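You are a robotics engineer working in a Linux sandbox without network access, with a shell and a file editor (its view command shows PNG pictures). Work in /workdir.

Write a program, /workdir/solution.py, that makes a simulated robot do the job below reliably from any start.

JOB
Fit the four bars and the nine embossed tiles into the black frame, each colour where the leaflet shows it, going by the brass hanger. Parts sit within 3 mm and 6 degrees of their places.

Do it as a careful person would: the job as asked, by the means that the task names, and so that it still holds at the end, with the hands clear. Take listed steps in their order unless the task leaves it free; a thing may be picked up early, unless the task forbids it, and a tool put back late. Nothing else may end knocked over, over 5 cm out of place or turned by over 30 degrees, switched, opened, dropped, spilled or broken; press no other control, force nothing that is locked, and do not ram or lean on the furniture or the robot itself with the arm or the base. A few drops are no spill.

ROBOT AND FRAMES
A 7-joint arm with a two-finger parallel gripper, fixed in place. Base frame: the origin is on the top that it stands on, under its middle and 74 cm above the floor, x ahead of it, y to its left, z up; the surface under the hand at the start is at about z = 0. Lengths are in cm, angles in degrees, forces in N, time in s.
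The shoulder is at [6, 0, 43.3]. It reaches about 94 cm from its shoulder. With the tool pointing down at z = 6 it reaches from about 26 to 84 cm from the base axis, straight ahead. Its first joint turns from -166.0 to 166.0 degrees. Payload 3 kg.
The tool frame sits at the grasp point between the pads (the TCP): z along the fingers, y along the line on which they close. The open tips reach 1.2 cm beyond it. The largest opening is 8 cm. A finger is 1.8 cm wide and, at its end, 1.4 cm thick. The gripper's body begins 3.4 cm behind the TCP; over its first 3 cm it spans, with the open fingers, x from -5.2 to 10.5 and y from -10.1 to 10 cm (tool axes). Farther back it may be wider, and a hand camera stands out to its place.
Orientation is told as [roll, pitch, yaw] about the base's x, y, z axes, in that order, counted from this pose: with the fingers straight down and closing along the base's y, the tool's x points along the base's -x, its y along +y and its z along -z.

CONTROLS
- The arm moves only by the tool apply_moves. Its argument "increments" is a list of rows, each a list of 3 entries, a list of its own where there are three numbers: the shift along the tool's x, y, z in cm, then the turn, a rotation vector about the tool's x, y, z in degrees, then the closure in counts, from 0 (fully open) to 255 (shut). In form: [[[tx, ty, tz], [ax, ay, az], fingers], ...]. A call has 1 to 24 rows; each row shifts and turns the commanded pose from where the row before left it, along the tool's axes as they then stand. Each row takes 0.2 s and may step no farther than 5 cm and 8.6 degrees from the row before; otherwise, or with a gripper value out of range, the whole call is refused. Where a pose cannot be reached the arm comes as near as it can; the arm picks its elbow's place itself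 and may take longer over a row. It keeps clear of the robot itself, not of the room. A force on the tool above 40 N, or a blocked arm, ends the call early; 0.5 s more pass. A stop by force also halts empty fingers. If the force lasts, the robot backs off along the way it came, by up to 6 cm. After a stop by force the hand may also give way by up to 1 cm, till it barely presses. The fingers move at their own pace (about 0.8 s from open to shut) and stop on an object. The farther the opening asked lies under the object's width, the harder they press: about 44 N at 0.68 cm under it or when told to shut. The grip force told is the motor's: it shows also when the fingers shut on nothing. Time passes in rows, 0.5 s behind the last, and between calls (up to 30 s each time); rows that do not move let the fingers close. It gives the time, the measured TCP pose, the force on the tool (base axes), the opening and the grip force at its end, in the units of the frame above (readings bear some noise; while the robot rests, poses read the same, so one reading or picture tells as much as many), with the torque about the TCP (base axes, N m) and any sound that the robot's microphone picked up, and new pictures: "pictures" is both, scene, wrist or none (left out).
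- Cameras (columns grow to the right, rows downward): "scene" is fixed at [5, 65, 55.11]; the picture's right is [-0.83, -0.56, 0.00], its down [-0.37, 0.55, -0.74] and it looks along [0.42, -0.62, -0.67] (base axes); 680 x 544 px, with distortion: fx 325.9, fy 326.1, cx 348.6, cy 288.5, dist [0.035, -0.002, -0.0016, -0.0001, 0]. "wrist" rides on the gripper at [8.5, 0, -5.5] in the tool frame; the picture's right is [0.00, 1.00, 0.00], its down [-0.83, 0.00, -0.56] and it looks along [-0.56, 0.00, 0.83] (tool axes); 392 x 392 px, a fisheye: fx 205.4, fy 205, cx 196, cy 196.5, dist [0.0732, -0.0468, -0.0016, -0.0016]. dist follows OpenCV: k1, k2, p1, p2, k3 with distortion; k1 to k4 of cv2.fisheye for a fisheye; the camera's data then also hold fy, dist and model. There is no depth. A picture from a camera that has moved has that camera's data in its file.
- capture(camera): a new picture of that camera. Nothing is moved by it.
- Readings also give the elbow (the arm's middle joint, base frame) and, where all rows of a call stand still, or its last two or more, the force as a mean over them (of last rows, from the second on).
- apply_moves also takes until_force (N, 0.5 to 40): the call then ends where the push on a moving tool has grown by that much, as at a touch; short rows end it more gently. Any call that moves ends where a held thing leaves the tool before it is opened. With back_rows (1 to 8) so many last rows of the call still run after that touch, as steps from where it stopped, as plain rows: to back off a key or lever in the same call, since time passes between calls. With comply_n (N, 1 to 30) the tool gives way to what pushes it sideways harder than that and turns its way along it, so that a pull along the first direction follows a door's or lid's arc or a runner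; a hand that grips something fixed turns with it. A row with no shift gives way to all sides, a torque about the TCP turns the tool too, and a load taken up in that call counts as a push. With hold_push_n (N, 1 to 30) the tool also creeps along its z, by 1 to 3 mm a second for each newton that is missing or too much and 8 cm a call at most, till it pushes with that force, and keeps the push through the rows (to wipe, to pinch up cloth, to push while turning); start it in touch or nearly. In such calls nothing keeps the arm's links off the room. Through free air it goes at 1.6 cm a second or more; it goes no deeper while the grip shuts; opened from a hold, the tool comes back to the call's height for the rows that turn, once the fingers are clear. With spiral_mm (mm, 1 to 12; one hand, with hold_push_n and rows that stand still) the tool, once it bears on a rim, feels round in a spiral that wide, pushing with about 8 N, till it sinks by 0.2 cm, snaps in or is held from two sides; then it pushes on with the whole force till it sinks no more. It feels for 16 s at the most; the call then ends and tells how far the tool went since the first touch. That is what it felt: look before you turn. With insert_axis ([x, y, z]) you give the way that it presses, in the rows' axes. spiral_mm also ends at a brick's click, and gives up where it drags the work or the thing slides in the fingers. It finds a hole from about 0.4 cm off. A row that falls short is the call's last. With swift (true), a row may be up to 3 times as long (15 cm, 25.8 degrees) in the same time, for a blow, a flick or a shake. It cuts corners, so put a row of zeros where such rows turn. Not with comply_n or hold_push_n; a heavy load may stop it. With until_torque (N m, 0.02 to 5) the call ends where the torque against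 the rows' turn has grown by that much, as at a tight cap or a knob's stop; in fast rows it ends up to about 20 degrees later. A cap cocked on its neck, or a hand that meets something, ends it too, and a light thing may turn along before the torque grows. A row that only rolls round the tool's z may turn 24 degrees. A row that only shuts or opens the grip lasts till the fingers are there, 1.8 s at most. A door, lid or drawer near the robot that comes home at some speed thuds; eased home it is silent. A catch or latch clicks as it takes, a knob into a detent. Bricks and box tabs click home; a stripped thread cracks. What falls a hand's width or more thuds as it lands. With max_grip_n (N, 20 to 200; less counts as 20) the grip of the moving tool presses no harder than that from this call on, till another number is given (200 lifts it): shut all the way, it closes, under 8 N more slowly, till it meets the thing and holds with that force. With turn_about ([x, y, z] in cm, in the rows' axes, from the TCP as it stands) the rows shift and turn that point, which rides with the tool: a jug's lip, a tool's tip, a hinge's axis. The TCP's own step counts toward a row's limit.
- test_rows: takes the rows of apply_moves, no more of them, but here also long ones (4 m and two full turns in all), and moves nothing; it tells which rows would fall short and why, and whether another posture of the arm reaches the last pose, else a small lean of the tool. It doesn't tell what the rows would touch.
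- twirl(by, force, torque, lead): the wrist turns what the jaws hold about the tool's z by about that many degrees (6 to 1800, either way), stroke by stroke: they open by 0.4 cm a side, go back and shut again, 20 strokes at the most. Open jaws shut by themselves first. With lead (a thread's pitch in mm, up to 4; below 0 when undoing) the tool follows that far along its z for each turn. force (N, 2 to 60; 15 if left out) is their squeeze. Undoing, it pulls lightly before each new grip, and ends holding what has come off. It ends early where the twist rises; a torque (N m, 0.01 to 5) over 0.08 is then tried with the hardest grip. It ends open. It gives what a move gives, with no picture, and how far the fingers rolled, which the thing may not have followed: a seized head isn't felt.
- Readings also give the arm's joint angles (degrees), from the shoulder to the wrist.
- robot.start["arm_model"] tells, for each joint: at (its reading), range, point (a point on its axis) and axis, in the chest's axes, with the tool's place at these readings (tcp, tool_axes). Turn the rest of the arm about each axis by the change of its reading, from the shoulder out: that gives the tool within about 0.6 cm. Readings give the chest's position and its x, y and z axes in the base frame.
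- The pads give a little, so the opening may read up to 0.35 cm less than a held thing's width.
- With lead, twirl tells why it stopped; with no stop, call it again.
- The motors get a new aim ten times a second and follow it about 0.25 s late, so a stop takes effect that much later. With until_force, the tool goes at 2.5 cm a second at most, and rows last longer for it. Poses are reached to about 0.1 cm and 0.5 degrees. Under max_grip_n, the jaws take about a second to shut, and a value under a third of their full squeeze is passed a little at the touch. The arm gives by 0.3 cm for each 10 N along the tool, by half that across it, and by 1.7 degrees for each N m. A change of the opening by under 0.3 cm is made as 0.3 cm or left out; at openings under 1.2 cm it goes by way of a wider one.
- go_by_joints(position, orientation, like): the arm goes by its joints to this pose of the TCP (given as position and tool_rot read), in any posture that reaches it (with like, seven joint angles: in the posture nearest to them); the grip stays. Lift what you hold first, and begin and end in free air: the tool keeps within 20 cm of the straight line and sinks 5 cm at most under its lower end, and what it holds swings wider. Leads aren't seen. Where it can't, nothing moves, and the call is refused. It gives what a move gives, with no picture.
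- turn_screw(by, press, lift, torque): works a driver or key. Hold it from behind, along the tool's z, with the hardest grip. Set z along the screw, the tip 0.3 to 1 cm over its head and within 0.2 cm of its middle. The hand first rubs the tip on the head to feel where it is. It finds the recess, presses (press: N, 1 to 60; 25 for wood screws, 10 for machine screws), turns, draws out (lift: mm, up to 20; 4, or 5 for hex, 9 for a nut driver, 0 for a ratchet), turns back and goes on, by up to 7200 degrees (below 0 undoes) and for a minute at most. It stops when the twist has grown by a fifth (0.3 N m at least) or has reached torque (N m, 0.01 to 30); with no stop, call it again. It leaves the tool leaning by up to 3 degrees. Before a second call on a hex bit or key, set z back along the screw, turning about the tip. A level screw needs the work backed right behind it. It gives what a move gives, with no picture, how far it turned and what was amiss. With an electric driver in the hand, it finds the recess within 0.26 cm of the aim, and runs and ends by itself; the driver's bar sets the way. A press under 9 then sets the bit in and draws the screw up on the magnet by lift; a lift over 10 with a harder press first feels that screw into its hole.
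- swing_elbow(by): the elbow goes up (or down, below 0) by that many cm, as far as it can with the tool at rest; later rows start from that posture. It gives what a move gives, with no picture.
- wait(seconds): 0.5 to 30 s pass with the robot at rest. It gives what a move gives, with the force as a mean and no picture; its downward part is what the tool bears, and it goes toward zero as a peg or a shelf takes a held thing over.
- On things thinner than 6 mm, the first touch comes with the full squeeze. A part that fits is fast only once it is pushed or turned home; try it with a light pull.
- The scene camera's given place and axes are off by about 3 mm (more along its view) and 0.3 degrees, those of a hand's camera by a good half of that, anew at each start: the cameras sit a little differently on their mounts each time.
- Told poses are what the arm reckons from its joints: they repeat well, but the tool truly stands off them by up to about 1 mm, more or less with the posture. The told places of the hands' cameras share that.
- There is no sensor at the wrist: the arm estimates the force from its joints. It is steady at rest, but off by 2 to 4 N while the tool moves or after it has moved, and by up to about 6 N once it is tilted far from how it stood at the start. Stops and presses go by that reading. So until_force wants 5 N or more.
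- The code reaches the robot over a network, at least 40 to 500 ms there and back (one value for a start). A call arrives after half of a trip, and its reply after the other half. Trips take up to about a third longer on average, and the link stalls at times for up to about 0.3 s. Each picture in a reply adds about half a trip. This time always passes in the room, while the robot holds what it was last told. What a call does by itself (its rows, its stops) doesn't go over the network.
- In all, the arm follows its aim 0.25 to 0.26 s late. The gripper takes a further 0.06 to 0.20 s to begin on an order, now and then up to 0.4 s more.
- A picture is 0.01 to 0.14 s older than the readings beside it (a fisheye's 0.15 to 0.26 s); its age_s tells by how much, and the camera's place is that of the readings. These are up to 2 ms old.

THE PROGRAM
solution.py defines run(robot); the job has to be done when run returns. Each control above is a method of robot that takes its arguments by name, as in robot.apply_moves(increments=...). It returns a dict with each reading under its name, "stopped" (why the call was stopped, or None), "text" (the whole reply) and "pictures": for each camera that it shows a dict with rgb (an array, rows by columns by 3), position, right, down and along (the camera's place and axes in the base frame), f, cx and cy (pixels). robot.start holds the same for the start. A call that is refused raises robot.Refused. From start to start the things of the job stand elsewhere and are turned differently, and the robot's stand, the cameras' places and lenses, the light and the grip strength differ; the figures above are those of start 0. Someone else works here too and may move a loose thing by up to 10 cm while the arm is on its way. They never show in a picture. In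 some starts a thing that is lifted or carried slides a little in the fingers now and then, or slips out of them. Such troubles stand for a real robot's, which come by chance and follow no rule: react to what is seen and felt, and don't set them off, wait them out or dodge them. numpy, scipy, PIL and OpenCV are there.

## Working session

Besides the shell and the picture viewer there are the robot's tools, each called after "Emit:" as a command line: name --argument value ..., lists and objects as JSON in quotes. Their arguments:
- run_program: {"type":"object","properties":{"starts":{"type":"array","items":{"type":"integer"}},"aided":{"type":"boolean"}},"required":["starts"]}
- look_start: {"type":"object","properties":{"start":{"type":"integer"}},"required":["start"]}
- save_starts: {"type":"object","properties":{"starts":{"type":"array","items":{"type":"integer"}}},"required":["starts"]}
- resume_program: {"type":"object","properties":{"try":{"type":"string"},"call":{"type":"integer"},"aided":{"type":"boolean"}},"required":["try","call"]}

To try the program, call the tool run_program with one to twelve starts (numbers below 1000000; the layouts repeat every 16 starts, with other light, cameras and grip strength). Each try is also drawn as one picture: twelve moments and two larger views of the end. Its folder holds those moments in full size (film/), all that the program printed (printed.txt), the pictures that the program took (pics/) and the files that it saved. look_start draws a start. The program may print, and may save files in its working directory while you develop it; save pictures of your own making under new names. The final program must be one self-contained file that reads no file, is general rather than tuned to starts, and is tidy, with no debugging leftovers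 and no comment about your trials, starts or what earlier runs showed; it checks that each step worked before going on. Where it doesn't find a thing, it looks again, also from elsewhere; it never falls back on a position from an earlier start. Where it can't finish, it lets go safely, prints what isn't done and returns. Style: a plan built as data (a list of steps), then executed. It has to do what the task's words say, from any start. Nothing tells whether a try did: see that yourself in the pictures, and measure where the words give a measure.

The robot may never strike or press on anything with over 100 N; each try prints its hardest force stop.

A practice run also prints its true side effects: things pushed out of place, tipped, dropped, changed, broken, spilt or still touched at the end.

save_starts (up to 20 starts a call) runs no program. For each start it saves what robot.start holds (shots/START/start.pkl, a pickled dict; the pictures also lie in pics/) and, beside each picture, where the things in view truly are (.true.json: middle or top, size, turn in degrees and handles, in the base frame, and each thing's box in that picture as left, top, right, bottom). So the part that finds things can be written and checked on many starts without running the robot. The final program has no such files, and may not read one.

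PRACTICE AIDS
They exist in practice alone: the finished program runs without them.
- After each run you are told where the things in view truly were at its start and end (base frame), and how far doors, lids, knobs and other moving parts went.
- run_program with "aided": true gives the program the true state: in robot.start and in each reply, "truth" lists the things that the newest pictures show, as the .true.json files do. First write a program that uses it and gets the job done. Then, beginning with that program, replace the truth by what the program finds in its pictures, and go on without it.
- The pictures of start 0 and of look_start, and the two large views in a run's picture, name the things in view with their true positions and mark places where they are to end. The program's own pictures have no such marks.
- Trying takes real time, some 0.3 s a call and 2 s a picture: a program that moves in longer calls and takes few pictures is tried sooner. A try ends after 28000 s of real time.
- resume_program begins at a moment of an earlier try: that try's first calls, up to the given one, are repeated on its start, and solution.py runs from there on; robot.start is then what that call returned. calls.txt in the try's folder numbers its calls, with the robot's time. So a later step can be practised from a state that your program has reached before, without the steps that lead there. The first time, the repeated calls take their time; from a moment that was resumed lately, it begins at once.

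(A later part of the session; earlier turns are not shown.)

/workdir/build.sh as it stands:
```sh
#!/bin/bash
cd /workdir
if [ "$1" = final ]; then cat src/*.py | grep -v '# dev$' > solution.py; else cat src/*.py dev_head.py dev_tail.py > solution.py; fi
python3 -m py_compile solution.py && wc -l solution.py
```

```bash
cd /workdir && ./build.sh && wc -l src/*.py && cat src/a_geometry.py src/b_vision.py
```

```text
1531 solution.py
  191 src/a_geometry.py
  375 src/b_vision.py
  207 src/c_arm.py
  223 src/d_bench.py
  418 src/e_job.py
   26 src/f_plan.py
   41 src/g_run.py
 1481 total
"""Builds the tile panel: four bars and nine tiles go into the frame as the leaflet shows.

Lengths are in cm, angles in degrees, poses are 4 x 4 matrices in the base frame.
"""
import heapq
import itertools
from collections.abc import Callable
from dataclasses import dataclass

import cv2
import numpy as np
from scipy.optimize import linear_sum_assignment
from scipy.spatial.transform import Rotation

# ---------------------------------------------------------------- poses

TOOL_DOWN = np.diag([-1.0, 1.0, -1.0, 1.0])


def pose(position=(0, 0, 0), turn=(0, 0, 0)):
    """A pose from a position and a rotation vector; both may be stacks."""
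    position, turn = np.broadcast_arrays(np.asarray(position, float), np.asarray(turn, float))
    out = np.zeros(position.shape[:-1] + (4, 4))
    out[..., :3, :3] = Rotation.from_rotvec(np.radians(turn)).as_matrix()
    out[..., :3, 3] = position
    out[..., 3, 3] = 1
    return out


def spin(yaw):
    return pose(turn=(0, 0, yaw))


def inverse(T):
    return np.linalg.inv(T)


def carry(T, points):
    """Points given in the axes of T, seen from outside; T may be a stack."""
    return points @ np.swapaxes(T[..., :3, :3], -1, -2) + T[..., None, :3, 3]


def offsets(T):
    """The six numbers that pose() would make T from."""
    return np.concatenate([T[..., :3, 3], Rotation.from_matrix(T[..., :3, :3]).as_rotvec(degrees=True)], -1)


def heading(T):
    return np.degrees(np.arctan2(T[1, 0], T[0, 0]))


def tilt(T):
    return np.degrees(np.arccos(np.clip(T[2, 2], -1, 1)))


def wrap(angle, period=360):
    return (angle + period / 2) % period - period / 2


def unit(vectors):
    return vectors / (np.linalg.norm(vectors, axis=-1, keepdims=True) + 1e-12)


def tool_pose(position, yaw=0.0, pitch=0.0):
    return pose(position, (0, 0, yaw)) @ pose(turn=(0, pitch, 0)) @ TOOL_DOWN


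def raised(T, height):
    return pose((0, 0, height)) @ T


def moved_to(T, x=None, z=None):
    return pose((0 if x is None else x - T[0, 3], 0, 0 if z is None else z - T[2, 3])) @ T


def levelled(T):
    return pose(T[:3, 3], (0, 0, heading(T)))


def apart(a, b):
    return np.linalg.norm(a[:3, 3] - b[:3, 3])


def backed(T, distance):
    """A tool pose drawn back along its fingers."""
    return T @ pose((0, 0, -distance))


# ---------------------------------------------------------------- shapes

class Shape:
    """A solid made of boxes, with sample points along its edges; a crown on top takes room but shows no edges."""

    def __init__(self, boxes, spacing=0.25, crown=0.0):
        self.boxes = self.bulk = np.sort(np.array(boxes, float), axis=1)
        samples = {}
        for box, axis, sides in itertools.product(self.boxes, range(3), itertools.product((0, 1), repeat=2)):
            others = [i for i in range(3) if i != axis]
            count = max(2, round((box[1, axis] - box[0, axis]) / spacing))
            points = np.zeros((count, 3))
            points[:, axis] = np.linspace(*box[:, axis], 2 * count + 1)[1::2]
            points[:, others] = box[sides, others]
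            normals = np.eye(3)[others] * (2 * np.array(sides)[:, None] - 1)
            filled = sum(self.distance(points + 0.01 * np.array(signs) @ normals) < 0
                         for signs in itertools.product((-1, 1), repeat=2))
            for point in points[filled == 1]:
                samples[tuple(point.round(2))] = [point, np.eye(3)[axis], *normals]
        self.points, self.tangents, *self.normals = np.array(list(samples.values())).swapaxes(0, 1)
        self.bulk = self.boxes + [(0, 0, 0), (0, 0, crown)]
        self.low, self.high = self.bulk[:, 0].min(0), self.bulk[:, 1].max(0)
        self.corners = np.array(list(itertools.product(*zip(self.low, self.high))))

    def distance(self, points):
        """How far the points lie outside; below 0 inside."""
        over = np.maximum(self.bulk[:, 0] - points[:, None], points[:, None] - self.bulk[:, 1])
        return (np.linalg.norm(np.maximum(over, 0), axis=-1) + np.minimum(over.max(-1), 0)).min(1)

    def cast(self, origin, rays):
        """How far each ray goes till it meets the solid, and a number for the face it meets."""
        ends = (self.boxes[None] - origin) / np.where(np.abs(rays) < 1e-9, 1e-9, rays)[:, None, None]
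        enter, leave = ends.min(2), ends.max(2).min(-1)
        depth = enter.max(-1)
        depth[(depth >= leave) | (depth < 0)] = np.inf
        rows, box = np.arange(len(rays)), depth.argmin(1)
        axis = enter[rows, box].argmax(-1)
        level = self.boxes[box, (rays[rows, axis] < 0).astype(int), axis]
        return depth[rows, box], 3 * np.round(20 * level) + axis


def block(x, y, z):
    """A box from a range, or a half size, along each axis."""
    return np.array([(-side, side) if np.isscalar(side) else side for side in (x, y, z)], float).T


PITCH = 5.4          # from cell to cell; the bars lie half way between
FLOOR, RIM = 0.6, 1.8
BOARD = 0.8          # height of the boards that the loose parts lie on

TILE = Shape([block(2, 2, (-1.1, 1.0))], crown=0.1)
TILE_FACE = Shape([block(2, 2, (0.98, 1.0))])
DARK_BAR = Shape([block(8.15, 0.6, (-0.6, 0))]
                 + [block(x, 0.6, (0, 0.6)) for x in ((-8.15, -3.35), 2.05, (3.35, 8.15))])
PALE_BAR = Shape(DARK_BAR.boxes * (1, 1, -1))
WALL = [block((8.2, 8.9), 8.9, (FLOOR, RIM))] + [
    block((7.5, 8.2), y, (FLOOR, RIM)) for y in ((-8.2, -3.35), 2.05, (3.35, 8.2))]
FRAME = Shape([block(8.9, 8.9, (0, FLOOR))]
              + [carry(spin(90 * side), box).round(3) for side in range(4) for box in WALL], 0.35)
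LEAFLET = Shape([block((0, 0.2), 21, (0, 30))], 1.0)
LEAFLET_LEAN = 29
LEAFLET_BULK = Shape([block((0, 15), 21, (0, 30))], 10)
STAND = Shape([block((-20, 14.9), (-13.8, 21.8), (5.2, 10.3)), block((-10, 13.4), 8, (10, 50))], 5)
FOOT_RADIUS = 10.0   # the arm keeps its hand this far from the axis of its first joint
HAND = Shape([block(2.1, 10.1, (-5.5, -3.4)), block(3.1, 10.1, (-10, -5.5)), block((-5.2, 0), 2.6, (-10, -5.4)),
              block(5.2, 5.2, (-28, -10)), block((3, 8), 0.6, (-10.5, -7))], 0.8)
HAND_POINTS = np.concatenate([HAND.points, carry(pose((8.5, 0, -5.5), (0, -34, 0)),
                                                 Shape([block(1.5, 1.5, (-3, 0))], 0.5).points)])
FINGER = Shape([block(0.95, (0, 1.4), (-0.6, 1.2)), block(1.05, (0, 2.0), (-1.5, -0.6)),
                block(1.05, (0, 2.6), (-3.4, -1.5))], 0.2)


@dataclass(eq=False)
class Thing:
    kind: str
    shape: Shape
    pose: np.ndarray = None
    slot: np.ndarray = None     # once a part is fitted: its pose in the frame's axes

    @property
    def name(self):
        return {FRAME: "frame", LEAFLET: "leaflet", TILE: f"{self.kind} tile"}.get(self.shape, f"{self.kind} bar")

    @property
    def width(self):
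        return 2 * self.shape.high[1]

    @property
    def turns(self):
        """The turns that leave it looking the same."""
        return [spin(yaw) for yaw in range(0, 360, 90 if self.shape in (TILE, FRAME) else 180)]

    def turned_like(self, T, model):
        return max((T @ turn for turn in self.turns), key=lambda turned: turned[:3, 0] @ model[:3, 0])


class Failed(Exception):
    """Something did not work out; the message says what."""


def finger_poses(tool, opening):
    return [tool @ spin(yaw) @ pose((0, opening / 2, 0)) for yaw in (0, 180)]


# ---------------------------------------------------------------- pictures

HUES = {"red": (0, 0.5), "orange": (26, 0.66), "yellow": (50, 0.6), "green": (106, 0.4), "teal": (182, 0.42),
        "blue": (227, 0.42), "purple": (270, 0.33), "pink": (327, 0.28)}     # hue, least saturation
COLOURS = [*HUES, "silver"]


def above(values, level, softness):
    return np.clip(0.5 + (values - level) / (2 * softness), 0, 1)


def blur(image, width):
    return cv2.GaussianBlur(image, (0, 0), width)


def sample(image, pixels):
    """The image's values at any stack of (column, row) places."""
    pixels = np.asarray(pixels, np.float32)
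    flat = np.resize(pixels, (-(-pixels.size // 2048), 1024, 2))
    values = cv2.remap(image, flat, None, cv2.INTER_LINEAR).reshape((-1,) + image.shape[2:])
    return values[:pixels.size // 2].reshape(pixels.shape[:-1] + image.shape[2:])


def grid(xs, ys, z=0.0):
    return np.stack(np.broadcast_arrays(np.asarray(xs)[:, None], np.asarray(ys)[None], z), -1)


class Camera:
    """What is learnt about the hand camera in a run: its colour cast and the error of its told place."""

    def __init__(self):
        self.white = np.ones(3, np.float32)
        self.error = np.zeros(6)

    def balance(self, views):
        """Takes the brightest neutral area, the leaflet's paper, for white."""
        pixels = np.concatenate([view.raw[view.clear > 0] for view in views])
        least = pixels.min(1)
        self.white = np.median(pixels[least >= np.percentile(least, 98.5)], 0)


class View:
    """One fisheye picture of the hand camera."""

    def __init__(self, camera, picture, tool, opening):
        self.camera, self.tool = camera, tool
        self.raw = picture["rgb"].astype(np.float32) / 255
        self.linear = self.raw ** 1.8
        self.unlined = cv2.morphologyEx(self.linear, cv2.MORPH_CLOSE, np.ones((3, 3)))      # without engraved lines
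        self.told = pose(picture["position"])
        axes = np.transpose([picture[name] for name in ("right", "down", "along")])
        self.told[:3, :3] = Rotation.from_matrix(axes).as_matrix()
        self.focal = np.array([picture["f"], picture["fy"]])
        self.middle = np.array([picture["cx"], picture["cy"]])
        self.angles = np.linspace(0, 1.3, 600)
        self.radii = self.angles * np.polyval([*picture["dist"][3::-1], 1], self.angles ** 2)
        self.clear = self.free_pixels(opening)
        self.maps = {}

    @property
    def pose(self):
        return self.told @ pose(*self.camera.error.reshape(2, 3))

    def project(self, points, camera_pose=None):
        T = self.pose if camera_pose is None else camera_pose
        seen = (points - T[:3, 3]) @ T[:3, :3]
        aside = np.hypot(seen[..., 0], seen[..., 1]) + 1e-9
        radius = np.interp(np.arctan2(aside, seen[..., 2]), self.angles, self.radii, right=9)
        return seen[..., :2] * (radius / aside)[..., None] * self.focal + self.middle

    def rays(self, pixels):
        aside = (pixels - self.middle) / self.focal
        angle = np.interp(np.linalg.norm(aside, axis=-1, keepdims=True), self.radii, self.angles)
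        return np.concatenate([unit(aside) * np.sin(angle), np.cos(angle)], -1) @ self.pose[:3, :3].T

    def cast(self, solids, pixels):
        """For each pixel: how far off the nearest of the (shape, pose) solids is, and which face of which."""
        rays, eye = self.rays(pixels).reshape(-1, 3), self.pose[:3, 3]
        depth, face = np.full(len(rays), np.inf), np.full(len(rays), -1.0)
        for number, (shape, T) in enumerate(solids, 1):
            far, which = shape.cast((eye - T[:3, 3]) @ T[:3, :3], rays @ T[:3, :3])
            face = np.where(far < depth, 10000 * number + which, face)
            depth = np.minimum(far, depth)
        return depth.reshape(pixels.shape[:-1]), face.reshape(pixels.shape[:-1])

    def free_pixels(self, opening):
        """1 where the picture shows the room, 0 on the hand and outside the lens's circle."""
        rows, columns = self.raw.shape[:2]
        pixels = grid(np.arange(0.5, rows, 2), np.arange(0.5, columns, 2))[..., 1::-1]
        hand = [(HAND, self.tool)] + [(FINGER, T) for T in finger_poses(self.tool, opening)]
        free = np.isinf(self.cast(hand, pixels)[0]) & (np.linalg.norm((pixels - self.middle) / self.focal, axis=-1) < 1.03)
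        free = cv2.resize(free.astype(np.float32), (columns, rows), interpolation=cv2.INTER_NEAREST)
        return cv2.erode(free, np.ones((5, 5)), borderValue=0)

    def shows(self, pixels):
        return sample(self.clear, pixels) > 0.99

    def likeness(self, kind):
        """For each pixel, from 0 to 1: how much it looks like that kind of thing."""
        if kind not in self.maps:
            rgb = blur(self.raw, 0.7) / self.camera.white
            hue, saturation, value = cv2.split(cv2.cvtColor(rgb, cv2.COLOR_RGB2HSV))
            if kind in HUES:
                middle, least = HUES[kind]
                like = above(-np.abs(wrap(hue - middle)), -13 if middle < 60 else -22, 4) * above(saturation, least, 0.06)
            elif kind == "silver":
                grain = blur(np.abs(np.log((value + 0.05) / (blur(value, 2) + 0.05))), 2.5)
                like = above(-saturation, -0.14, 0.04) * above(value, 0.33, 0.08) * (0.4 + 0.6 * above(grain, 0.025, 0.012))
            elif kind == "paper":
                like = above(-saturation, -0.1, 0.05) * above(value, 0.6, 0.1)
            elif kind == "wood":
                like = above(-np.abs(hue - 35), -16, 4) * above(saturation, 0.16, 0.04)
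            elif kind == "pale":
                like = above(np.log(rgb[..., 0] + rgb[..., 1] + 0.1), 0.4, 0.5)
            else:
                like = above(-np.log(value + 0.05), 0.7, 0.6)
            self.maps[kind] = like.astype(np.float32)
        return self.maps[kind]


# ---------------------------------------------------------------- finding things

FLAT_SPREAD = (1, 1, 0.01, 0.01, 0.01, 3)      # how far a pose may be off: x, y, z, then the turns about them
FRAME_SPREAD = (1, 1, 0.03, 0.1, 0.1, 5)
LOOSE_SPREAD = {TILE: (0.5, 0.5, 0.4, 7, 7, 12), DARK_BAR: (1, 0.4, 0.3, 2, 3, 3), PALE_BAR: (1, 0.4, 0.3, 2, 3, 3)}
HELD_SPREAD = (0.5, 0.05, 0.3, 0.7, 5, 0.5)
SEATED_SPREAD = (0.15, 0.15, 0.3, 3, 3, 2)


def table_ends(views):
    """How far to the right and to the left the table's wood is seen to reach; beyond that are the walls."""
    ys, wooden = np.arange(-70, 120, 0.5), []
    for view in views:
        pixels = view.project(grid(np.arange(26, 42), ys))
        red, _, blue = np.log(sample(blur(view.raw, 1), pixels) + 0.02).T
        warmth, seen = np.median(red - blue, 1), view.shows(pixels).mean(0) > 0.7
        wooden.extend(ys[seen & (warmth > np.percentile(warmth[seen], 90) - 0.17)])
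    return min(wooden), max(wooden)


def sweep(thing, views, searched):
    """Contrasts and rough poses of a thing that lies flat, best first, from a top view of the searched ground."""
    cell, shape = 0.25, thing.shape
    origin, level, period, step = {FRAME: (0, 1.5, 90, 3), TILE: (BOARD + 1.1, 0, 90, 15),
                                   DARK_BAR: (BOARD + 0.6, -0.1, 180, 3), PALE_BAR: (BOARD + 0.6, 0.1, 180, 3)}[shape]
    ground = grid(np.arange(5, 66, cell), np.arange(-42, 88, cell), origin + level)
    total, weights = 0, 1e-9
    for view in views:
        pixels = view.project(ground)
        weight = view.shows(pixels) * (20 / np.linalg.norm(ground - view.pose[:3, 3], axis=-1)) ** 8
        total, weights = total + weight * sample(view.likeness(thing.kind), pixels), weights + weight
    top_view = (total / weights).astype(np.float32)
    span = np.arange(-13, 13.1, cell)
    scores = []
    for yaw in range(0, period, step):
        points = carry(spin(-yaw), grid(span, span, level).reshape(-1, 3))
        gap = shape.distance(points)
        beside = (gap > 0.5) & (gap < 1.4)
        inside, left, right = [cv2.filter2D(top_view, -1, (mask / mask.sum()).reshape(len(span), -1))
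                               for mask in (gap < 0, beside & (points[:, 1] > 0), beside & (points[:, 1] < 0))]
        scores.append(inside - np.maximum(left, right))
    best, yaws = np.max(scores, 0), np.argmax(scores, 0) * step
    best[(cv2.erode(weights, np.ones((9, 9))) < 1e-4) | ~searched(ground)] = 0
    peaks = np.argwhere((best > 0.08) & (best == cv2.dilate(best, np.ones((11, 11)))))
    return [(best[i, j], pose((*ground[i, j, :2], origin), (0, 0, yaws[i, j])))
            for i, j in sorted(peaks, key=lambda peak: -best[*peak])]


def outline_match(thing, poses, views, width):
    """For a stack of poses: the contrast across the thing's outline, and the share of the outline in sight."""
    shape = TILE_FACE if thing.kind == "silver" else thing.shape      # its sides mirror what lies round it
    pick = slice(None, None, -(-len(shape.points) // 160))
    points, normals = shape.points[pick], [normal[pick] for normal in shape.normals]
    inner, outer = [carry(poses, points + side * width * sum(normals)) for side in (-1, 1)]
    total = seen = outline = 0
    for view in views:
        eye = carry(inverse(poses), view.pose[None, :3, 3])
        first, second = [((eye - points) * normal).sum(-1) > 0 for normal in normals]
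        pixels = view.project(inner), view.project(outer)
        counted = (first != second) & view.shows(pixels[0]) & view.shows(pixels[1])
        likes, colours = [[sample(image, p) for p in pixels] for image in (view.likeness(thing.kind), view.raw)]
        step = np.minimum(np.linalg.norm(colours[0] - colours[1], axis=-1), 0.25)
        total += ((np.minimum(likes[0] - likes[1], 0.6) + 1.6 * step) * counted).sum(-1)
        seen, outline = seen + counted.sum(-1), outline + (first != second).sum(-1)
    return total / (seen + 0.1 * outline), seen / outline


def search(thing, views, guess, spread, widths=(0.55, 0.45, 0.35, 0.3, 0.25, 0.2, 0.15, 0.12), count=400):
    """The pose near a guess whose outline suits the pictures best, by ever narrower random trials."""
    random = np.random.default_rng(0)
    spread = np.asarray(spread, float)
    middle, scatter = np.zeros(6), np.eye(6)
    for width in widths:
        trials = random.multivariate_normal(middle, scatter, count)
        poses = guess @ pose((trials * spread)[:, :3], (trials * spread)[:, 3:])
        merit = outline_match(thing, poses, views, width)[0] - 0.004 * (trials ** 2).sum(1)
        best = trials[np.argsort(-merit)[:30]]
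        middle, scatter = best.mean(0), 1.3 * np.cov(best.T) + 0.002 * np.eye(6)
    return guess @ pose(*(middle * spread).reshape(2, 3))


def edge_marks(shape, T, view, solids, reach):
    """Edge samples that show free of other edges: their numbers, places in the picture, normals and strengths."""
    points = carry(T, shape.points)
    pixels = view.project(points)
    across = unit(view.project(points + 0.01 * shape.tangents @ T[:3, :3].T) - pixels)[:, ::-1] * (1, -1)
    numbers = np.flatnonzero(view.shows(pixels + 2 * across) & view.shows(pixels - 2 * across))
    if len(numbers):
        probes = pixels[numbers, None] + across[numbers, None] * np.array([-3, -0.05, 0.05, 3])[:, None]
        depth, face = view.cast([(shape, T)] + solids, probes)
        in_front = np.abs(depth[:, 1:3].min(1) - np.linalg.norm(points[numbers] - view.pose[:3, 3], axis=1)) < 0.4
        own = np.round(face / 10000) == 1
        face = np.where((own[:, 1] != own[:, 2])[:, None] & own, 0, face)
        numbers = numbers[in_front & (face[:, 0] == face[:, 1]) & (face[:, 1] != face[:, 2]) & (face[:, 2] == face[:, 3])]
    pixels, across = pixels[numbers], across[numbers]
    if not len(numbers):
        return numbers, pixels, across, np.zeros(0)
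    if shape is TILE:       # its face is patterned: the outermost step is the edge
        across *= np.sign(((pixels - view.project(carry(T, np.array([[0, 0, 1.0]])))) * across).sum(1, keepdims=True))
    shift, strength = find_steps(view.unlined if shape is TILE else view.linear, pixels, across, reach, shape is TILE)
    return numbers, pixels + shift[:, None] * across, across, strength


def find_steps(image, pixels, across, reach, outermost):
    """How far across from each pixel the colour makes a step, and how plain the step is, from 0 to 1."""
    steps, rows = np.arange(-reach - 1.5, reach + 1.6, 0.5), np.arange(len(pixels))
    lines, ahead = pixels[:, None] + steps[:, None] * across[:, None], across[:, None, ::-1] * (-1, 1)
    profile = np.mean([sample(image, lines + shift * ahead) for shift in (-2, -1, 0, 1, 2)], 0)
    slope = np.linalg.norm(profile[:, 4:] - profile[:, :-4], axis=-1)
    peaks = slope[:, 1:-1] * (slope[:, 1:-1] >= slope[:, :-2]) * (slope[:, 1:-1] > slope[:, 2:])
    merit = peaks * np.exp(-(steps[3:-3] / reach) ** 2)
    if outermost:
        farther = np.maximum.accumulate(peaks[:, :0:-1], axis=1)[:, ::-1]
        merit[:, :-1] *= np.where(farther > 0.3 * peaks[:, :-1], 0.1, 1)
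    at = 1 + merit.argmax(1)
    before, peak, after = slope[rows, at - 1], slope[rows, at], slope[rows, at + 1]
    shift = steps[at + 2] + 0.25 * np.clip((after - before) / np.maximum(2 * peak - before - after, 1e-6), -1, 1)
    return shift, peaks.any(1) * np.clip(peak / (np.linalg.norm(profile[rows, at + 2], axis=-1) + 0.05) / 0.4, 0, 1)


def fit_edges(shape, start, views, prior, spread, solids=(), reaches=(4, 2.5, 2, 1.5), camera_spread=None):
    """Moves a pose, and if asked the camera's error too, till the shape's edges lie on those in the pictures.

    Gives the pose and the share of the edge samples that found an edge close by."""
    camera = views[0].camera
    values = offsets(inverse(prior) @ start)
    if camera_spread:
        values, spread = np.r_[values, camera.error], [*spread, *camera_spread]

    def misses(values):
        T = prior @ pose(values[:3], values[3:6])
        if camera_spread:
            camera.error = values[6:]
        return np.concatenate([((view.project(carry(T, shape.points[numbers])) - found) * across).sum(1)
                               for view, (numbers, found, across, _) in zip(views, marks)])

    for reach in reaches:
        T = prior @ pose(values[:3], values[3:6])
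        marks = [edge_marks(shape, T, view, list(solids), reach) for view in views]
        strength = np.concatenate([mark[3] for mark in marks])
        miss = misses(values)
        slopes = np.array([(misses(values + step) - miss) / 0.01 for step in 0.01 * np.diag(spread)])
        change = np.zeros(len(values))
        for leeway in np.geomspace(reach, reach / 5, 8):
            weighted = slopes * strength ** 2 / (1 + ((miss + change @ slopes) / leeway) ** 2)
            change = -np.linalg.solve(weighted @ slopes.T + 0.5 * np.eye(len(values)),
                                      weighted @ miss + 0.5 * values / spread)
        values = values + change * spread
        miss = misses(values)
    return prior @ pose(values[:3], values[3:6]), np.sum((np.abs(miss) < 0.8) & (strength > 0.25)) / (len(miss) + 5)


@dataclass
class Sighting:
    pose: np.ndarray
    grade: float        # from 0 to 1: how well the pictures bear it out


def best_of(sightings):
    return max(sightings, key=lambda sighting: sighting.grade, default=Sighting(None, 0))


def sight(thing, views, start, prior, spread, solids, favour=1.0):
    T, support = fit_edges(thing.shape, start, views, prior, spread, solids, (3, 2, 1.5))
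    return Sighting(T, favour * support * outline_match(thing, T[None], views, 0.2)[0][0])


def sight_near(thing, views, guess, spread, solids):
    return best_of(sight(thing, views, start, guess, spread, solids)
                   for start in (guess, search(thing, views, guess, spread)))


def sight_lying(part, views, guess, spread, solids):
    """A loose part near a guess; it is taken to lie flat on the table or a board unless it plainly does not."""
    sightings = [sight_near(part, views, guess, spread, solids)]
    T = sightings[0].pose
    view = min(views, key=lambda view: apart(view.pose, T))
    ray = T[:3, 3] - view.pose[:3, 3]
    could_lean = tilt(T) > np.degrees(BOARD / np.linalg.norm(2 * part.shape.high[:2]))
    round_it = carry(levelled(T), part.shape.points + np.sign(part.shape.points) * 0.8) * (1, 1, 0)
    round_it = view.project(round_it)
    bare = view.shows(round_it) & np.isinf(view.cast([(part.shape, T)] + solids, round_it)[0])
    wood = np.mean([0.6, *sample(view.likeness("wood"), round_it)[bare]])
    for ground, likely in ((0, wood > 0.5), (BOARD, wood < 0.8)):
        rise = ground + part.shape.high[2] - T[2, 3]
        if likely and abs(rise) < 0.9:
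            flat = pose(ray * rise / ray[2]) @ levelled(T)
            sightings.append(sight(part, views, flat, flat, FLAT_SPREAD, solids, 1.1 if could_lean else 1.6))
    return best_of(sightings)


def hanger_turn(T, views, scale=1.0, height=0.5):
    """The quarter turn that points the x axis of a frame at T to its hanger, or None where that is not plain."""
    angles = np.radians(np.arange(-100, 101, 10))
    ring = 0.55 * np.stack([np.cos(angles), np.sin(angles), 0 * angles], -1)
    rings = scale * (ring + grid([9.55], [0, -1.9, 1.9], height)[0, :, None])
    scores = []
    for side in range(4):
        contrasts = []
        for view in views:
            pixels = view.project(carry(T @ spin(90 * side), rings))
            colours = np.log(sample(view.raw, pixels) + 0.05)
            _, green, blue = (colours[0] - colours[1:]).T
            if view.shows(pixels).all():
                contrasts.append(np.percentile((green - blue + 0.5 * np.abs(green)).min(1), 40))
        scores.append(np.mean(contrasts) if contrasts else 0)
    second, best = np.sort(scores)[-2:]
    note("hanger", np.array(scores))  # dev
    return spin(90 * np.argmax(scores)) if best > max(0.055, 2 * second) else None


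def find_leaflet(leaflet, views):
    feet = pose(grid(np.arange(36, 64), np.arange(-15, 60, 1.5), 0.5).reshape(-1, 3))
    best, guess = 0, None
    for yaw in range(-20, 21, 4):
        poses = feet @ spin(yaw) @ pose(turn=(0, LEAFLET_LEAN, 0))
        merits = np.prod(outline_match(leaflet, poses, views, 0.8), 0)
        if merits.max() > best:
            best, guess = merits.max(), poses[merits.argmax()]
    if guess is None:
        return None
    spread = (0.7, 1.5, 0.3, 1, 2, 2)
    T, support = fit_edges(LEAFLET, search(leaflet, views, guess, spread), views, guess, spread)
    note("leaflet", offsets(T), support)  # dev
    return T if support > 0.6 else None


def read_leaflet(T, view):
    """From the drawing "from above": the colour of each cell, and whether the pale bars run towards the hanger."""
    scale = 0.506
    span = np.linspace(-8.2, 8.2, 21)
    sides = np.concatenate([carry(spin(90 * side), grid([8.2, 9.6], span)) for side in range(4)], 1)
    corner = grid(np.arange(4, 9, 0.1), np.arange(-18, -12, 0.1)).reshape(-1, 3)
    drawings = T @ pose(turn=(0, -90, 0)) @ pose(corner)
    wall, paper = [sample(view.likeness("dark"), view.project(carry(drawings, scale * line))).mean(1) for line in sides]
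    drawing = drawings[np.argmax(wall - paper)]
    turn = hanger_turn(drawing, [view], scale, 0)
    if turn is None or not view.shows(view.project(carry(drawing, scale * sides))).all():
        return None

    def looks(kind, points):
        return sample(view.likeness(kind), view.project(carry(drawing @ turn, scale * points))).mean()

    cells = list(itertools.product((1, 0, -1), repeat=2))
    patch = np.linspace(-1.2, 1.2, 7)
    likes = np.array([[looks(colour, grid(PITCH * row + patch, PITCH * column + patch)) for colour in COLOURS]
                      for row, column in cells])
    chosen = linear_sum_assignment(likes, maximize=True)
    stripes = grid(span * 0.8, [-PITCH / 2, PITCH / 2])
    note("cells", likes[chosen], looks("pale", stripes), looks("pale", stripes[..., [1, 0, 2]]))  # dev
    if np.sort(likes[chosen])[1] < 0.3:
        return None
    return ({cells[cell]: COLOURS[colour] for cell, colour in zip(*chosen)},
            looks("pale", stripes) > looks("pale", stripes[..., [1, 0, 2]]))
```

```bash
cd /workdir && cat src/c_arm.py src/d_bench.py
```

```text
# ---------------------------------------------------------------- the arm

SHOULDER = np.array([6.0, 0.0, 43.3])
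YAW_MIDDLE = 45      # the middle of the wrist's range, counted from the way the arm points
FULL_OPENING = 8.0


def radii(points):
    return np.linalg.norm((points - SHOULDER)[..., :2], axis=-1)


def azimuth(T):
    x, y, _ = T[:3, 3] - SHOULDER
    return np.degrees(np.arctan2(y, x))


def cramp(T):
    """By how much the wrist comes nearer to the shoulder than the elbow likes."""
    wrist = backed(T, 20.7)[:3, 3] - SHOULDER
    inward = np.cross(T[:3, 2], np.cross(wrist * (1, 1, 0), T[:3, 2]))
    return max(0.0, 22 - np.linalg.norm(wrist - 8.8 * unit(inward)))


def yaw_and_lean(T):
    """Splits a tool pose's turn into a yaw that the wrist can wind to and the lean that is left."""
    turn = Rotation.from_matrix((T @ TOOL_DOWN)[:3, :3])
    yaw = 2 * np.degrees(np.arctan2(*turn.as_quat()[2:]))
    middle = azimuth(T) + YAW_MIDDLE
    return middle + wrap(yaw - middle), offsets(spin(-yaw) @ T @ TOOL_DOWN)[3:]


def between(start, end, step=4.5, turn=8.0):
    """Tool poses on a straight line after start, up to end."""
    (yaw0, lean0), (yaw1, lean1) = yaw_and_lean(start), yaw_and_lean(end)
    shift = end[:3, 3] - start[:3, 3]
    count = int(max(np.linalg.norm(shift) / step, (abs(yaw1 - yaw0) + np.linalg.norm(lean1 - lean0)) / turn)) + 1
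    return [pose(start[:3, 3] + t * shift, (0, 0, yaw0 + t * (yaw1 - yaw0)))
            @ pose(turn=lean0 + t * (lean1 - lean0)) @ TOOL_DOWN for t in np.arange(1, count + 1) / count]


def along(stops, **pace):
    return [T for start, end in zip(stops, stops[1:]) for T in between(start, end, **pace)]


class Linkage:
    """The arm's joints. Postures come in stacks, each a row of seven angles."""

    END_MARGINS = np.array([10, 10, 90, 1.3, 80, 4, 8])

    def __init__(self, start):
        model, chest = start["arm_model"], np.array(start["chest position"])
        self.known, (self.low, self.high) = np.array(model["at"]), np.transpose(model["range"])
        self.points, self.axes = (model["point"] + chest)[:, None], unit(np.array(model["axis"]))[:, None]
        self.tool = pose(model["tcp"] + chest, Rotation.from_matrix(np.transpose(model["tool_axes"])).as_rotvec(degrees=True))
        self.twists = np.zeros((7, 4, 4))
        self.twists[:, :3, :3] = np.cross(np.eye(3), self.axes)
        self.twists[:, :3, 3] = np.cross(self.points, self.axes)[:, 0]

    def lay_out(self, postures):
        """For each posture: the tool's pose, and a point on each joint's axis and its direction."""
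        change = np.radians(postures - self.known)[..., None, None]
        turns = np.eye(4) + np.sin(change) * self.twists + (1 - np.cos(change)) * self.twists @ self.twists
        chain = np.stack(list(itertools.accumulate(turns.swapaxes(0, 1), np.matmul)), 1)
        axes = self.axes @ chain[..., :3, :3].swapaxes(-1, -2)
        return chain[:, -1] @ self.tool, carry(chain, self.points)[:, :, 0], axes[:, :, 0]

    def slopes(self, postures):
        """The tool's poses, and how they shift and turn with each joint."""
        tools, points, axes = self.lay_out(postures)
        return tools, np.concatenate([np.radians(np.cross(axes, tools[:, None, :3, 3] - points)), axes], -1).swapaxes(1, 2)

    def follow(self, postures, poses):
        """The postures at each of the poses, if the arm gets from one to the next by the least joint motion."""
        for T in poses:
            for _ in range(2):
                tools, slopes = self.slopes(postures)
                misses = np.hstack([(T - tools)[:, :3, 3], offsets(T @ inverse(tools))[:, 3:]])
                postures = postures + (np.linalg.pinv(slopes) @ misses[..., None])[..., 0]
            yield postures

    def swivelled(self, posture, by):
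        """Postures that differ from one by so many degrees, with the tool staying about where it is."""
        idle = np.linalg.svd(self.slopes(posture[None])[1][0])[2][-1]
        return posture + np.outer(by, idle * np.sign(idle[2]))

    def plain(self, T, swivel):
        """The posture for a tool pose with the elbow high, or swivelled from there to one side."""
        way = azimuth(T)
        postures = np.array([[way, 10, 0, 150, 0, 20, way - yaw_and_lean(T)[0]]])
        *_, postures = self.follow(postures, between(self.lay_out(postures)[0][0], T))
        for _ in range(6):
            postures = next(self.follow(self.swivelled(postures[0], [swivel / 6]), [T]))
        return postures[0]

    def ease(self, postures):
        """By how many degrees the joints keep off their ends, beyond a margin."""
        return (np.minimum(postures - self.low, self.high - postures) - self.END_MARGINS).min()

    def knuckles(self, postures):
        """The middles of the balls that stand for the elbow, and of those for the wrist."""
        _, points, axes = self.lay_out(postures)
        return [np.concatenate([points[:, joint] + aside * axes[:, joint] for aside in asides])
                for joint, asides in ((3, (-5.5, 5.5)), (5, (0, 7.5)))]


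class Arm:
    """Moves the tool to poses in the base frame and keeps the last readings."""

    def __init__(self, robot, room):
        self.robot, self.room = robot, room     # room tells how near some points come to the walls and the leaflet
        self.reading = robot.start
        self.linkage = Linkage(robot.start)
        self.aim = self.tool
        self.asked = FULL_OPENING

    @property
    def tool(self):
        T = pose(self.reading["position"])
        T[:3, :3] = Rotation.from_euler("xyz", self.reading["tool_rot"], degrees=True).as_matrix()
        return T @ TOOL_DOWN

    @property
    def opening(self):
        return self.reading["opening"]

    @property
    def posture(self):
        return np.array(self.reading["joint angles"])

    @property
    def twisted(self):
        """Whether the elbow or the wrist has swung far to one side, from where less is in reach."""
        return abs(self.posture[2]) > 25 or abs(self.posture[4]) > 45

    def holds(self, part):
        return abs(self.opening - part.width + 0.1) < 0.35

    def rows(self, poses):
        closure = int(round(255 * (1 - self.asked / FULL_OPENING)))
        steps = [offsets(inverse(a) @ b).tolist() for a, b in zip([self.aim] + poses, poses)]
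        return [[step[:3], step[3:], closure] for step in steps]

    def link_room(self, postures):
        """The room that elbow and wrist have beyond their margins, from the walls and from the arm's own foot."""
        elbows, wrists = self.linkage.knuckles(postures)
        return min(self.room(np.concatenate([elbows, wrists])) - 8, radii(wrists).min() - 14.5)

    def at_ease(self, stops, slack=0.0):
        """Whether the joints will keep off their ends and the links off the room, or at least get no nearer."""
        poses = along([self.aim, *stops])
        doubt = min(len(poses) / 3, 7)
        forecast = self.linkage.follow(self.linkage.swivelled(self.posture, (-doubt, 0, doubt)), [self.aim, *poses])
        spares = (np.array([self.linkage.ease(postures), self.link_room(postures)]) for postures in forecast)
        least = np.minimum(next(spares) - 0.2, -slack)
        return all((spare >= least).all() for spare in spares)

    def reaches(self, stops, slack=0.0):
        """Whether the stops are well within reach: at the edge of it, the arm may throw its elbow sideways."""
        if not self.at_ease(stops, slack):
            return False
        nearer = [pose((0.4 * slack - 0.7) * (unit((T[:3, 3] - SHOULDER) * (1, 1, 0)) + (0, 0, 1))) @ T for T in stops]
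        try:
            answer = self.robot.test_rows(increments=self.rows(along([self.aim, *nearer], step=25, turn=60)))
        except self.robot.Refused:
            return False
        return "fall short" not in answer["text"]

    def move(self, *stops, step=4.5, turn=8.0, rest=0, picture=False, **guards):
        """Goes through the stops and rests for some rows; tells whether it got there."""
        poses = along([self.aim, *stops], step=step, turn=turn)
        poses += (poses[-1:] or [self.aim]) * rest
        size = 14 if step > 4 else 24
        while poses:
            batch, poses = poses[:size], poses[size:]
            extra = {"pictures": "wrist"} if picture and not poses else {}
            self.reading = self.robot.apply_moves(increments=self.rows(batch), **guards, **extra)
            self.aim = batch[-1]
            if self.reading["stopped"] or "out of reach" in self.reading["text"]:
                self.aim = self.tool
                return False
            if poses and not self.at_ease(poses[:size], 1.3):
                note("off the forecast", np.round(self.posture))  # dev
                return False
        if apart(self.aim, self.tool) > 0.2:
            self.aim = self.tool
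        return True

    def grip(self, opening):
        self.asked = opening
        self.move(rest=1)
        self.move(rest=2)

    def swing(self, goal, swivel, passable):
        """Goes by the joints to the plain posture at the goal, if all on the way is passable; tells whether it did."""
        postures = np.linspace(self.posture, self.linkage.plain(goal, swivel), 30)
        if (self.link_room(postures) < min(self.link_room(postures[:1]) - 0.2, 0)
                or not all(map(passable, self.linkage.lay_out(postures)[0]))):
            return False
        turn = Rotation.from_matrix((goal @ TOOL_DOWN)[:3, :3]).as_euler("xyz", degrees=True)
        try:
            self.reading = self.robot.go_by_joints(position=goal[:3, 3].tolist(), orientation=turn.tolist(),
                                                   like=postures[-1].tolist())
        except self.robot.Refused:
            return False
        self.aim = self.tool
        return not self.reading["stopped"]

# ---------------------------------------------------------------- room to move

@dataclass(frozen=True)
class Margins:
    tips: float     # between the fingers, or a part in them, and what lies on the table
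    body: float     # between all else


SWINGING, TRAVELLING, PLANNED, LEAST = Margins(1.2, 1.4), Margins(0.5, 0.9), Margins(0.15, 0.9), Margins(0.05, 0.35)


class Bench:
    """What is known of the things on the table, and the room that they leave the hand."""

    def __init__(self):
        self.leaflet = Thing("paper", LEAFLET)
        self.frame = Thing("dark", FRAME)
        self.parts = [Thing(kind, shape) for kind, shape in [("dark", DARK_BAR), ("pale", PALE_BAR)] * 2]
        self.parts += [Thing(colour, TILE) for colour in COLOURS]
        self.hanger_seen = False
        self.ends = (-np.inf, np.inf)       # the y of the walls to the right and left

    def put_frame(self, T):
        self.frame.pose = T
        for part in self.parts:
            if part.slot is not None:
                part.pose = T @ part.slot

    def fitted_at(self, T):
        """The fitted parts as they would lie with the frame at T."""
        return [(part.shape, T @ part.slot) for part in self.parts if part.slot is not None]

    def solids(self, but=None):
        return [(thing.shape, thing.pose) for thing in [self.frame, *self.parts]
                if thing is not but and thing.pose is not None]

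    def gap(self, points, but=None):
        """How near the points come to the table and the things that lie on it."""
        nearest = points[:, 2].min()
        for shape, T in self.solids(but):
            local = (points - T[:3, 3]) @ T[:3, :3]
            local = local[((local > shape.low - 1.5) & (local < shape.high + 1.5)).all(1)]
            if len(local):
                nearest = min(nearest, shape.distance(local).min())
        return nearest

    def neighbours(self, part):
        """The loose parts within a hand's reach of a part, nearest first."""
        points = carry(part.pose, part.shape.points)
        gaps = {other: other.shape.distance(carry(inverse(other.pose), points)).min() for other in self.parts
                if other is not part and other.pose is not None and other.slot is None}
        return sorted((other for other in gaps if gaps[other] < 4), key=gaps.get)

    def vacant(self, part, T):
        """Whether the core of a part at T is mostly outside the things known so far."""
        core = carry(T, grid(np.linspace(-0.7, 0.7, 9) * part.shape.high[0], [0]).reshape(-1, 3))
        return np.mean([self.gap(point[None], part) > 0 for point in core]) > 0.6

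    def room(self, points):
        """How near the points come to the walls and the leaflet."""
        nearest = min(points[:, 1].min() - self.ends[0], self.ends[1] - points[:, 1].max())
        if self.leaflet.pose is not None:
            nearest = min(nearest, LEAFLET_BULK.distance(carry(inverse(self.leaflet.pose), points)).min())
        return nearest - 0.4

    def spare(self, tool, opening, held=None, grip=None, margins=PLANNED):
        """The room that the hand, and a part held at grip, have beyond their margins; below 0 means too near."""
        body = carry(tool, HAND_POINTS)
        tips = np.concatenate([carry(T, FINGER.points) for T in finger_poses(tool, opening)])
        if grip is not None:
            tips = np.concatenate([tips, carry(tool @ grip, held.shape.points)])
        everything = np.concatenate([body, tips])
        robot = min(STAND.distance(everything).min(), radii(body).min() - FOOT_RADIUS)
        berth = min(robot, self.room(everything), self.gap(body, held), body[:, 2].min() - BOARD)
        return min(berth - margins.body, self.gap(tips, held) - margins.tips)

    def clear(self, stops, *hand, least=0.0, margins=PLANNED):
        return all(self.spare(T, *hand, margins=margins) >= least for T in reversed(along(stops, step=2, turn=10)))

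    def routes(self, start, goal, *hand):
        """Lists of stops that lead clear of everything to the goal, low and direct ones first."""
        least = max(min(0, *[self.spare(T, *hand, margins=TRAVELLING) for T in (start, goal)]), -0.55)
        least = min(least, self.spare(start, *hand, margins=TRAVELLING)) - 0.05
        ends = np.array([start[2, 3], goal[2, 3]])
        profiles = {tuple(levels) for levels in (ends, [min(ends)] * 2, [max(ends)] * 2)}
        found = []
        for rise, lane, (first, last) in itertools.product((0, 1.5, 5), (None, 33, 29, 38), profiles):
            stops = [moved_to(start, x, first + rise) for x in (None, lane)]
            stops += [moved_to(goal, x, last + rise) for x in (lane, None)] + [goal]
            stops = [T for T, before in zip(stops, [start] + stops) if not np.allclose(T, before)] or [goal]
            way = along([start, *stops], step=4, turn=20)
            found.append((rise + 0.15 * len(way) + 0.3 * sum(map(cramp, way)), stops))
        for _, stops in sorted(found, key=lambda entry: entry[0]):
            if self.clear([start, *stops], *hand, least=least, margins=TRAVELLING):
                yield stops

    def open_ground(self, ground):
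        """Where on the ground a thing may lie: off the robot's stand and the leaflet."""
        points = ground.reshape(-1, 3)
        free = STAND.distance(points * (1, 1, 0) + (0, 0, 8)) > 1
        if self.leaflet.pose is not None:
            ahead, aside, _ = carry(inverse(levelled(self.leaflet.pose)), points).T
            free &= (ahead < -0.5) | (np.abs(aside) > 23 + ahead)
        return free.reshape(ground.shape[:-1])

    def free_spots(self, part, near, views):
        """Poses on level ground with room all round where a part can be set down for a while, nearest first."""
        length, width, half_height = part.shape.high + (1, 1, 0)
        patch = grid(np.linspace(-length, length, 15), np.linspace(-width, width, 7), BOARD).reshape(-1, 3)
        spots = []
        ys = np.arange(self.ends[0] + 20, self.ends[1] - 20, 2)
        for x, y, yaw in itertools.product(range(26, 40, 2), ys, (0,) if part.shape is TILE else (0, 90)):
            points = carry(pose((x, y, 0), (0, 0, yaw)), patch)
            view = min(views, key=lambda view: abs(view.pose[1, 3] - y))
            pixels = view.project(points)
            wood = sample(view.likeness("wood"), pixels).mean()
            if abs(wood - 0.5) > 0.46 and view.shows(pixels).all() and self.gap(points + (0, 0, 0.8)) > 1.4:
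                spots.append(pose((x, y, half_height + (BOARD if wood < 0.5 else 0)), (0, 0, yaw)))
        return sorted(spots, key=lambda T: apart(T, near) + 3 * abs(T[0, 3] - 32))


# ---------------------------------------------------------------- grasps

LOOK_BACK = 6.0      # the hand looks at a part from this far behind its grasp,
LOOK_AFTER = 5.5     # and from this far behind where it has let it go
CARRY = {TILE: 4.0, DARK_BAR: 3.0, PALE_BAR: 3.0}     # height of a carried part's underside
ENTRY = [(-0.18, -0.18, -0.3, 1, 1),     # shifts towards the corner, depth, shares of the roll and of the pitch
         (-0.18, -0.18, 0.21, 1, 1),
         (0.14, -0.18, 0.21, 1, 1),
         (0.19, -0.18, 0.21, 1, 0),
         (0.19, 0.16, 0.21, 1, 0),
         (0.19, 0.24, 0.3, 0, 0)]


@dataclass
class Transfer:
    """A way to take a part and set it down."""
    source: np.ndarray      # the part's pose, turned so that the fingers close along its y
    hold: np.ndarray        # the open tool in the part's axes
    grip: np.ndarray        # the part in the shut tool's axes
    goal: np.ndarray        # the part's pose when set down
    opening: float = None
    drop: float = None      # it is let go this far above the goal


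def holds(shape):
    """Cost, hold and grip of each way to put the pads on the sides of a part."""
    leans = [(0, pitch) for pitch in (0, 10, -10, 19, -19, 26, -26, 31, -31, 36, -36, 42)]
    shifts, depths = (0, 0.8, -0.8), (1.3, 0.7)
    if shape is not TILE:
        leans += itertools.product((8, -8, 15, -15), (0, 10, -10))
        shifts, depths = shifts + (5.4, -5.4), (0.9,)
    for (roll, pitch), shift, depth in itertools.product(leans, shifts, depths):
        heel = 0.95 * np.sin(np.radians(abs(pitch)))
        if depth - heel > 0.52:
            hold = backed(pose((shift, 0, shape.high[2] - depth + heel), (0, pitch, 0)) @ TOOL_DOWN, 1.2)
            cost = 0.1 * abs(pitch) + 0.3 * abs(roll) + 1.5 * np.sqrt(abs(shift)) + 3 * (depths[0] - depth)
            yield cost, pose((0, 0, 0.012 * abs(roll)), (roll, 0, 0)) @ hold, inverse(hold)


def winding(*tools):
    """A cost for turning the wrist from each of these poses to the next, and for nearing its ends."""
    yaws = np.array([yaw_and_lean(T)[0] - azimuth(T) - YAW_MIDDLE for T in tools])
    return np.abs(np.diff(yaws)).sum() / 200 + np.maximum(np.abs(yaws[1:]) - 135, 0).sum() / 10


def lifted(part, tool, grip):
    """The tool drawn back along its fingers till the part is at carrying height."""
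    low = carry(tool @ grip, part.shape.corners)[:, 2].min()
    return backed(tool, max(CARRY[part.shape] - low, 1.5) / -tool[2, 2])


def hovering(part, goal, grip):
    """The tool with the part at carrying height over its goal."""
    return raised(goal, CARRY[part.shape] - goal[2, 3] - part.shape.low[2]) @ inverse(grip)


def release_opening(part):
    return part.width + 0.7


def lowest_drop(bench, part, goal, grip, drops=(0.05, 0.3, 0.5, 0.7, 0.9), margins=PLANNED):
    """How far above its goal a part has to be let go for the fingers to clear its neighbours; None if too far."""
    for drop in drops:
        stops = [raised(goal, drop + height) @ inverse(grip) for height in (6, 0)]
        if bench.clear(stops, release_opening(part), part, margins=margins):
            return drop
    return None


def entry(part, goal, corner):
    """Poses that dip one corner of a part into its place, slide it against the two walls there and level it."""
    roll, pitch = (5, 5) if part.shape is TILE else (14, 1.6)
    x, y = corner
    pivot = part.shape.high * (x, y, -1)
    return [goal @ pose(pivot + (x * ahead, y * aside, RIM - FLOOR - depth), (-y * roll * rolled, x * pitch * pitched, 0))
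            @ pose(-pivot) for ahead, aside, depth, rolled, pitched in ENTRY]


def transfers(bench, part, goals, start, shunned):
    """Ways to bring a part to one of the goals that touch nothing else, best first."""
    queue, widths = [], {}
    for turn, (cost, hold, grip) in itertools.product(part.turns, holds(part.shape)):
        source = part.pose @ turn
        cost += 5 * sum(apart(source @ hold, T) < 1 and np.linalg.norm(offsets(inverse(T) @ source @ hold)[3:]) < 7 for T in shunned)
        for goal in [goal @ turn for goal in goals for turn in part.turns]:
            tools = backed(source @ hold, LOOK_BACK), hovering(part, goal, grip)
            heapq.heappush(queue, (cost + winding(start, *tools) + 0.1 * sum(map(cramp, tools)), len(queue),
                                   Transfer(source, hold, grip, goal)))
    while queue:
        cost, number, way = heapq.heappop(queue)
        if way.drop is not None:
            yield way
            continue
        grasp = way.source @ way.hold
        if grasp.tobytes() not in widths:
            widths[grasp.tobytes()] = next((part.width + play for play in (1.4, 0.8)
                                            if bench.clear([backed(grasp, LOOK_BACK), grasp], part.width + play)), None)
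        way.opening = widths[grasp.tobytes()]
        way.drop = way.opening and lowest_drop(bench, part, way.goal, way.grip)
        if way.drop:
            heapq.heappush(queue, (cost + 2 * way.drop + 2 * (part.width + 1.4 - way.opening), number, way))
```

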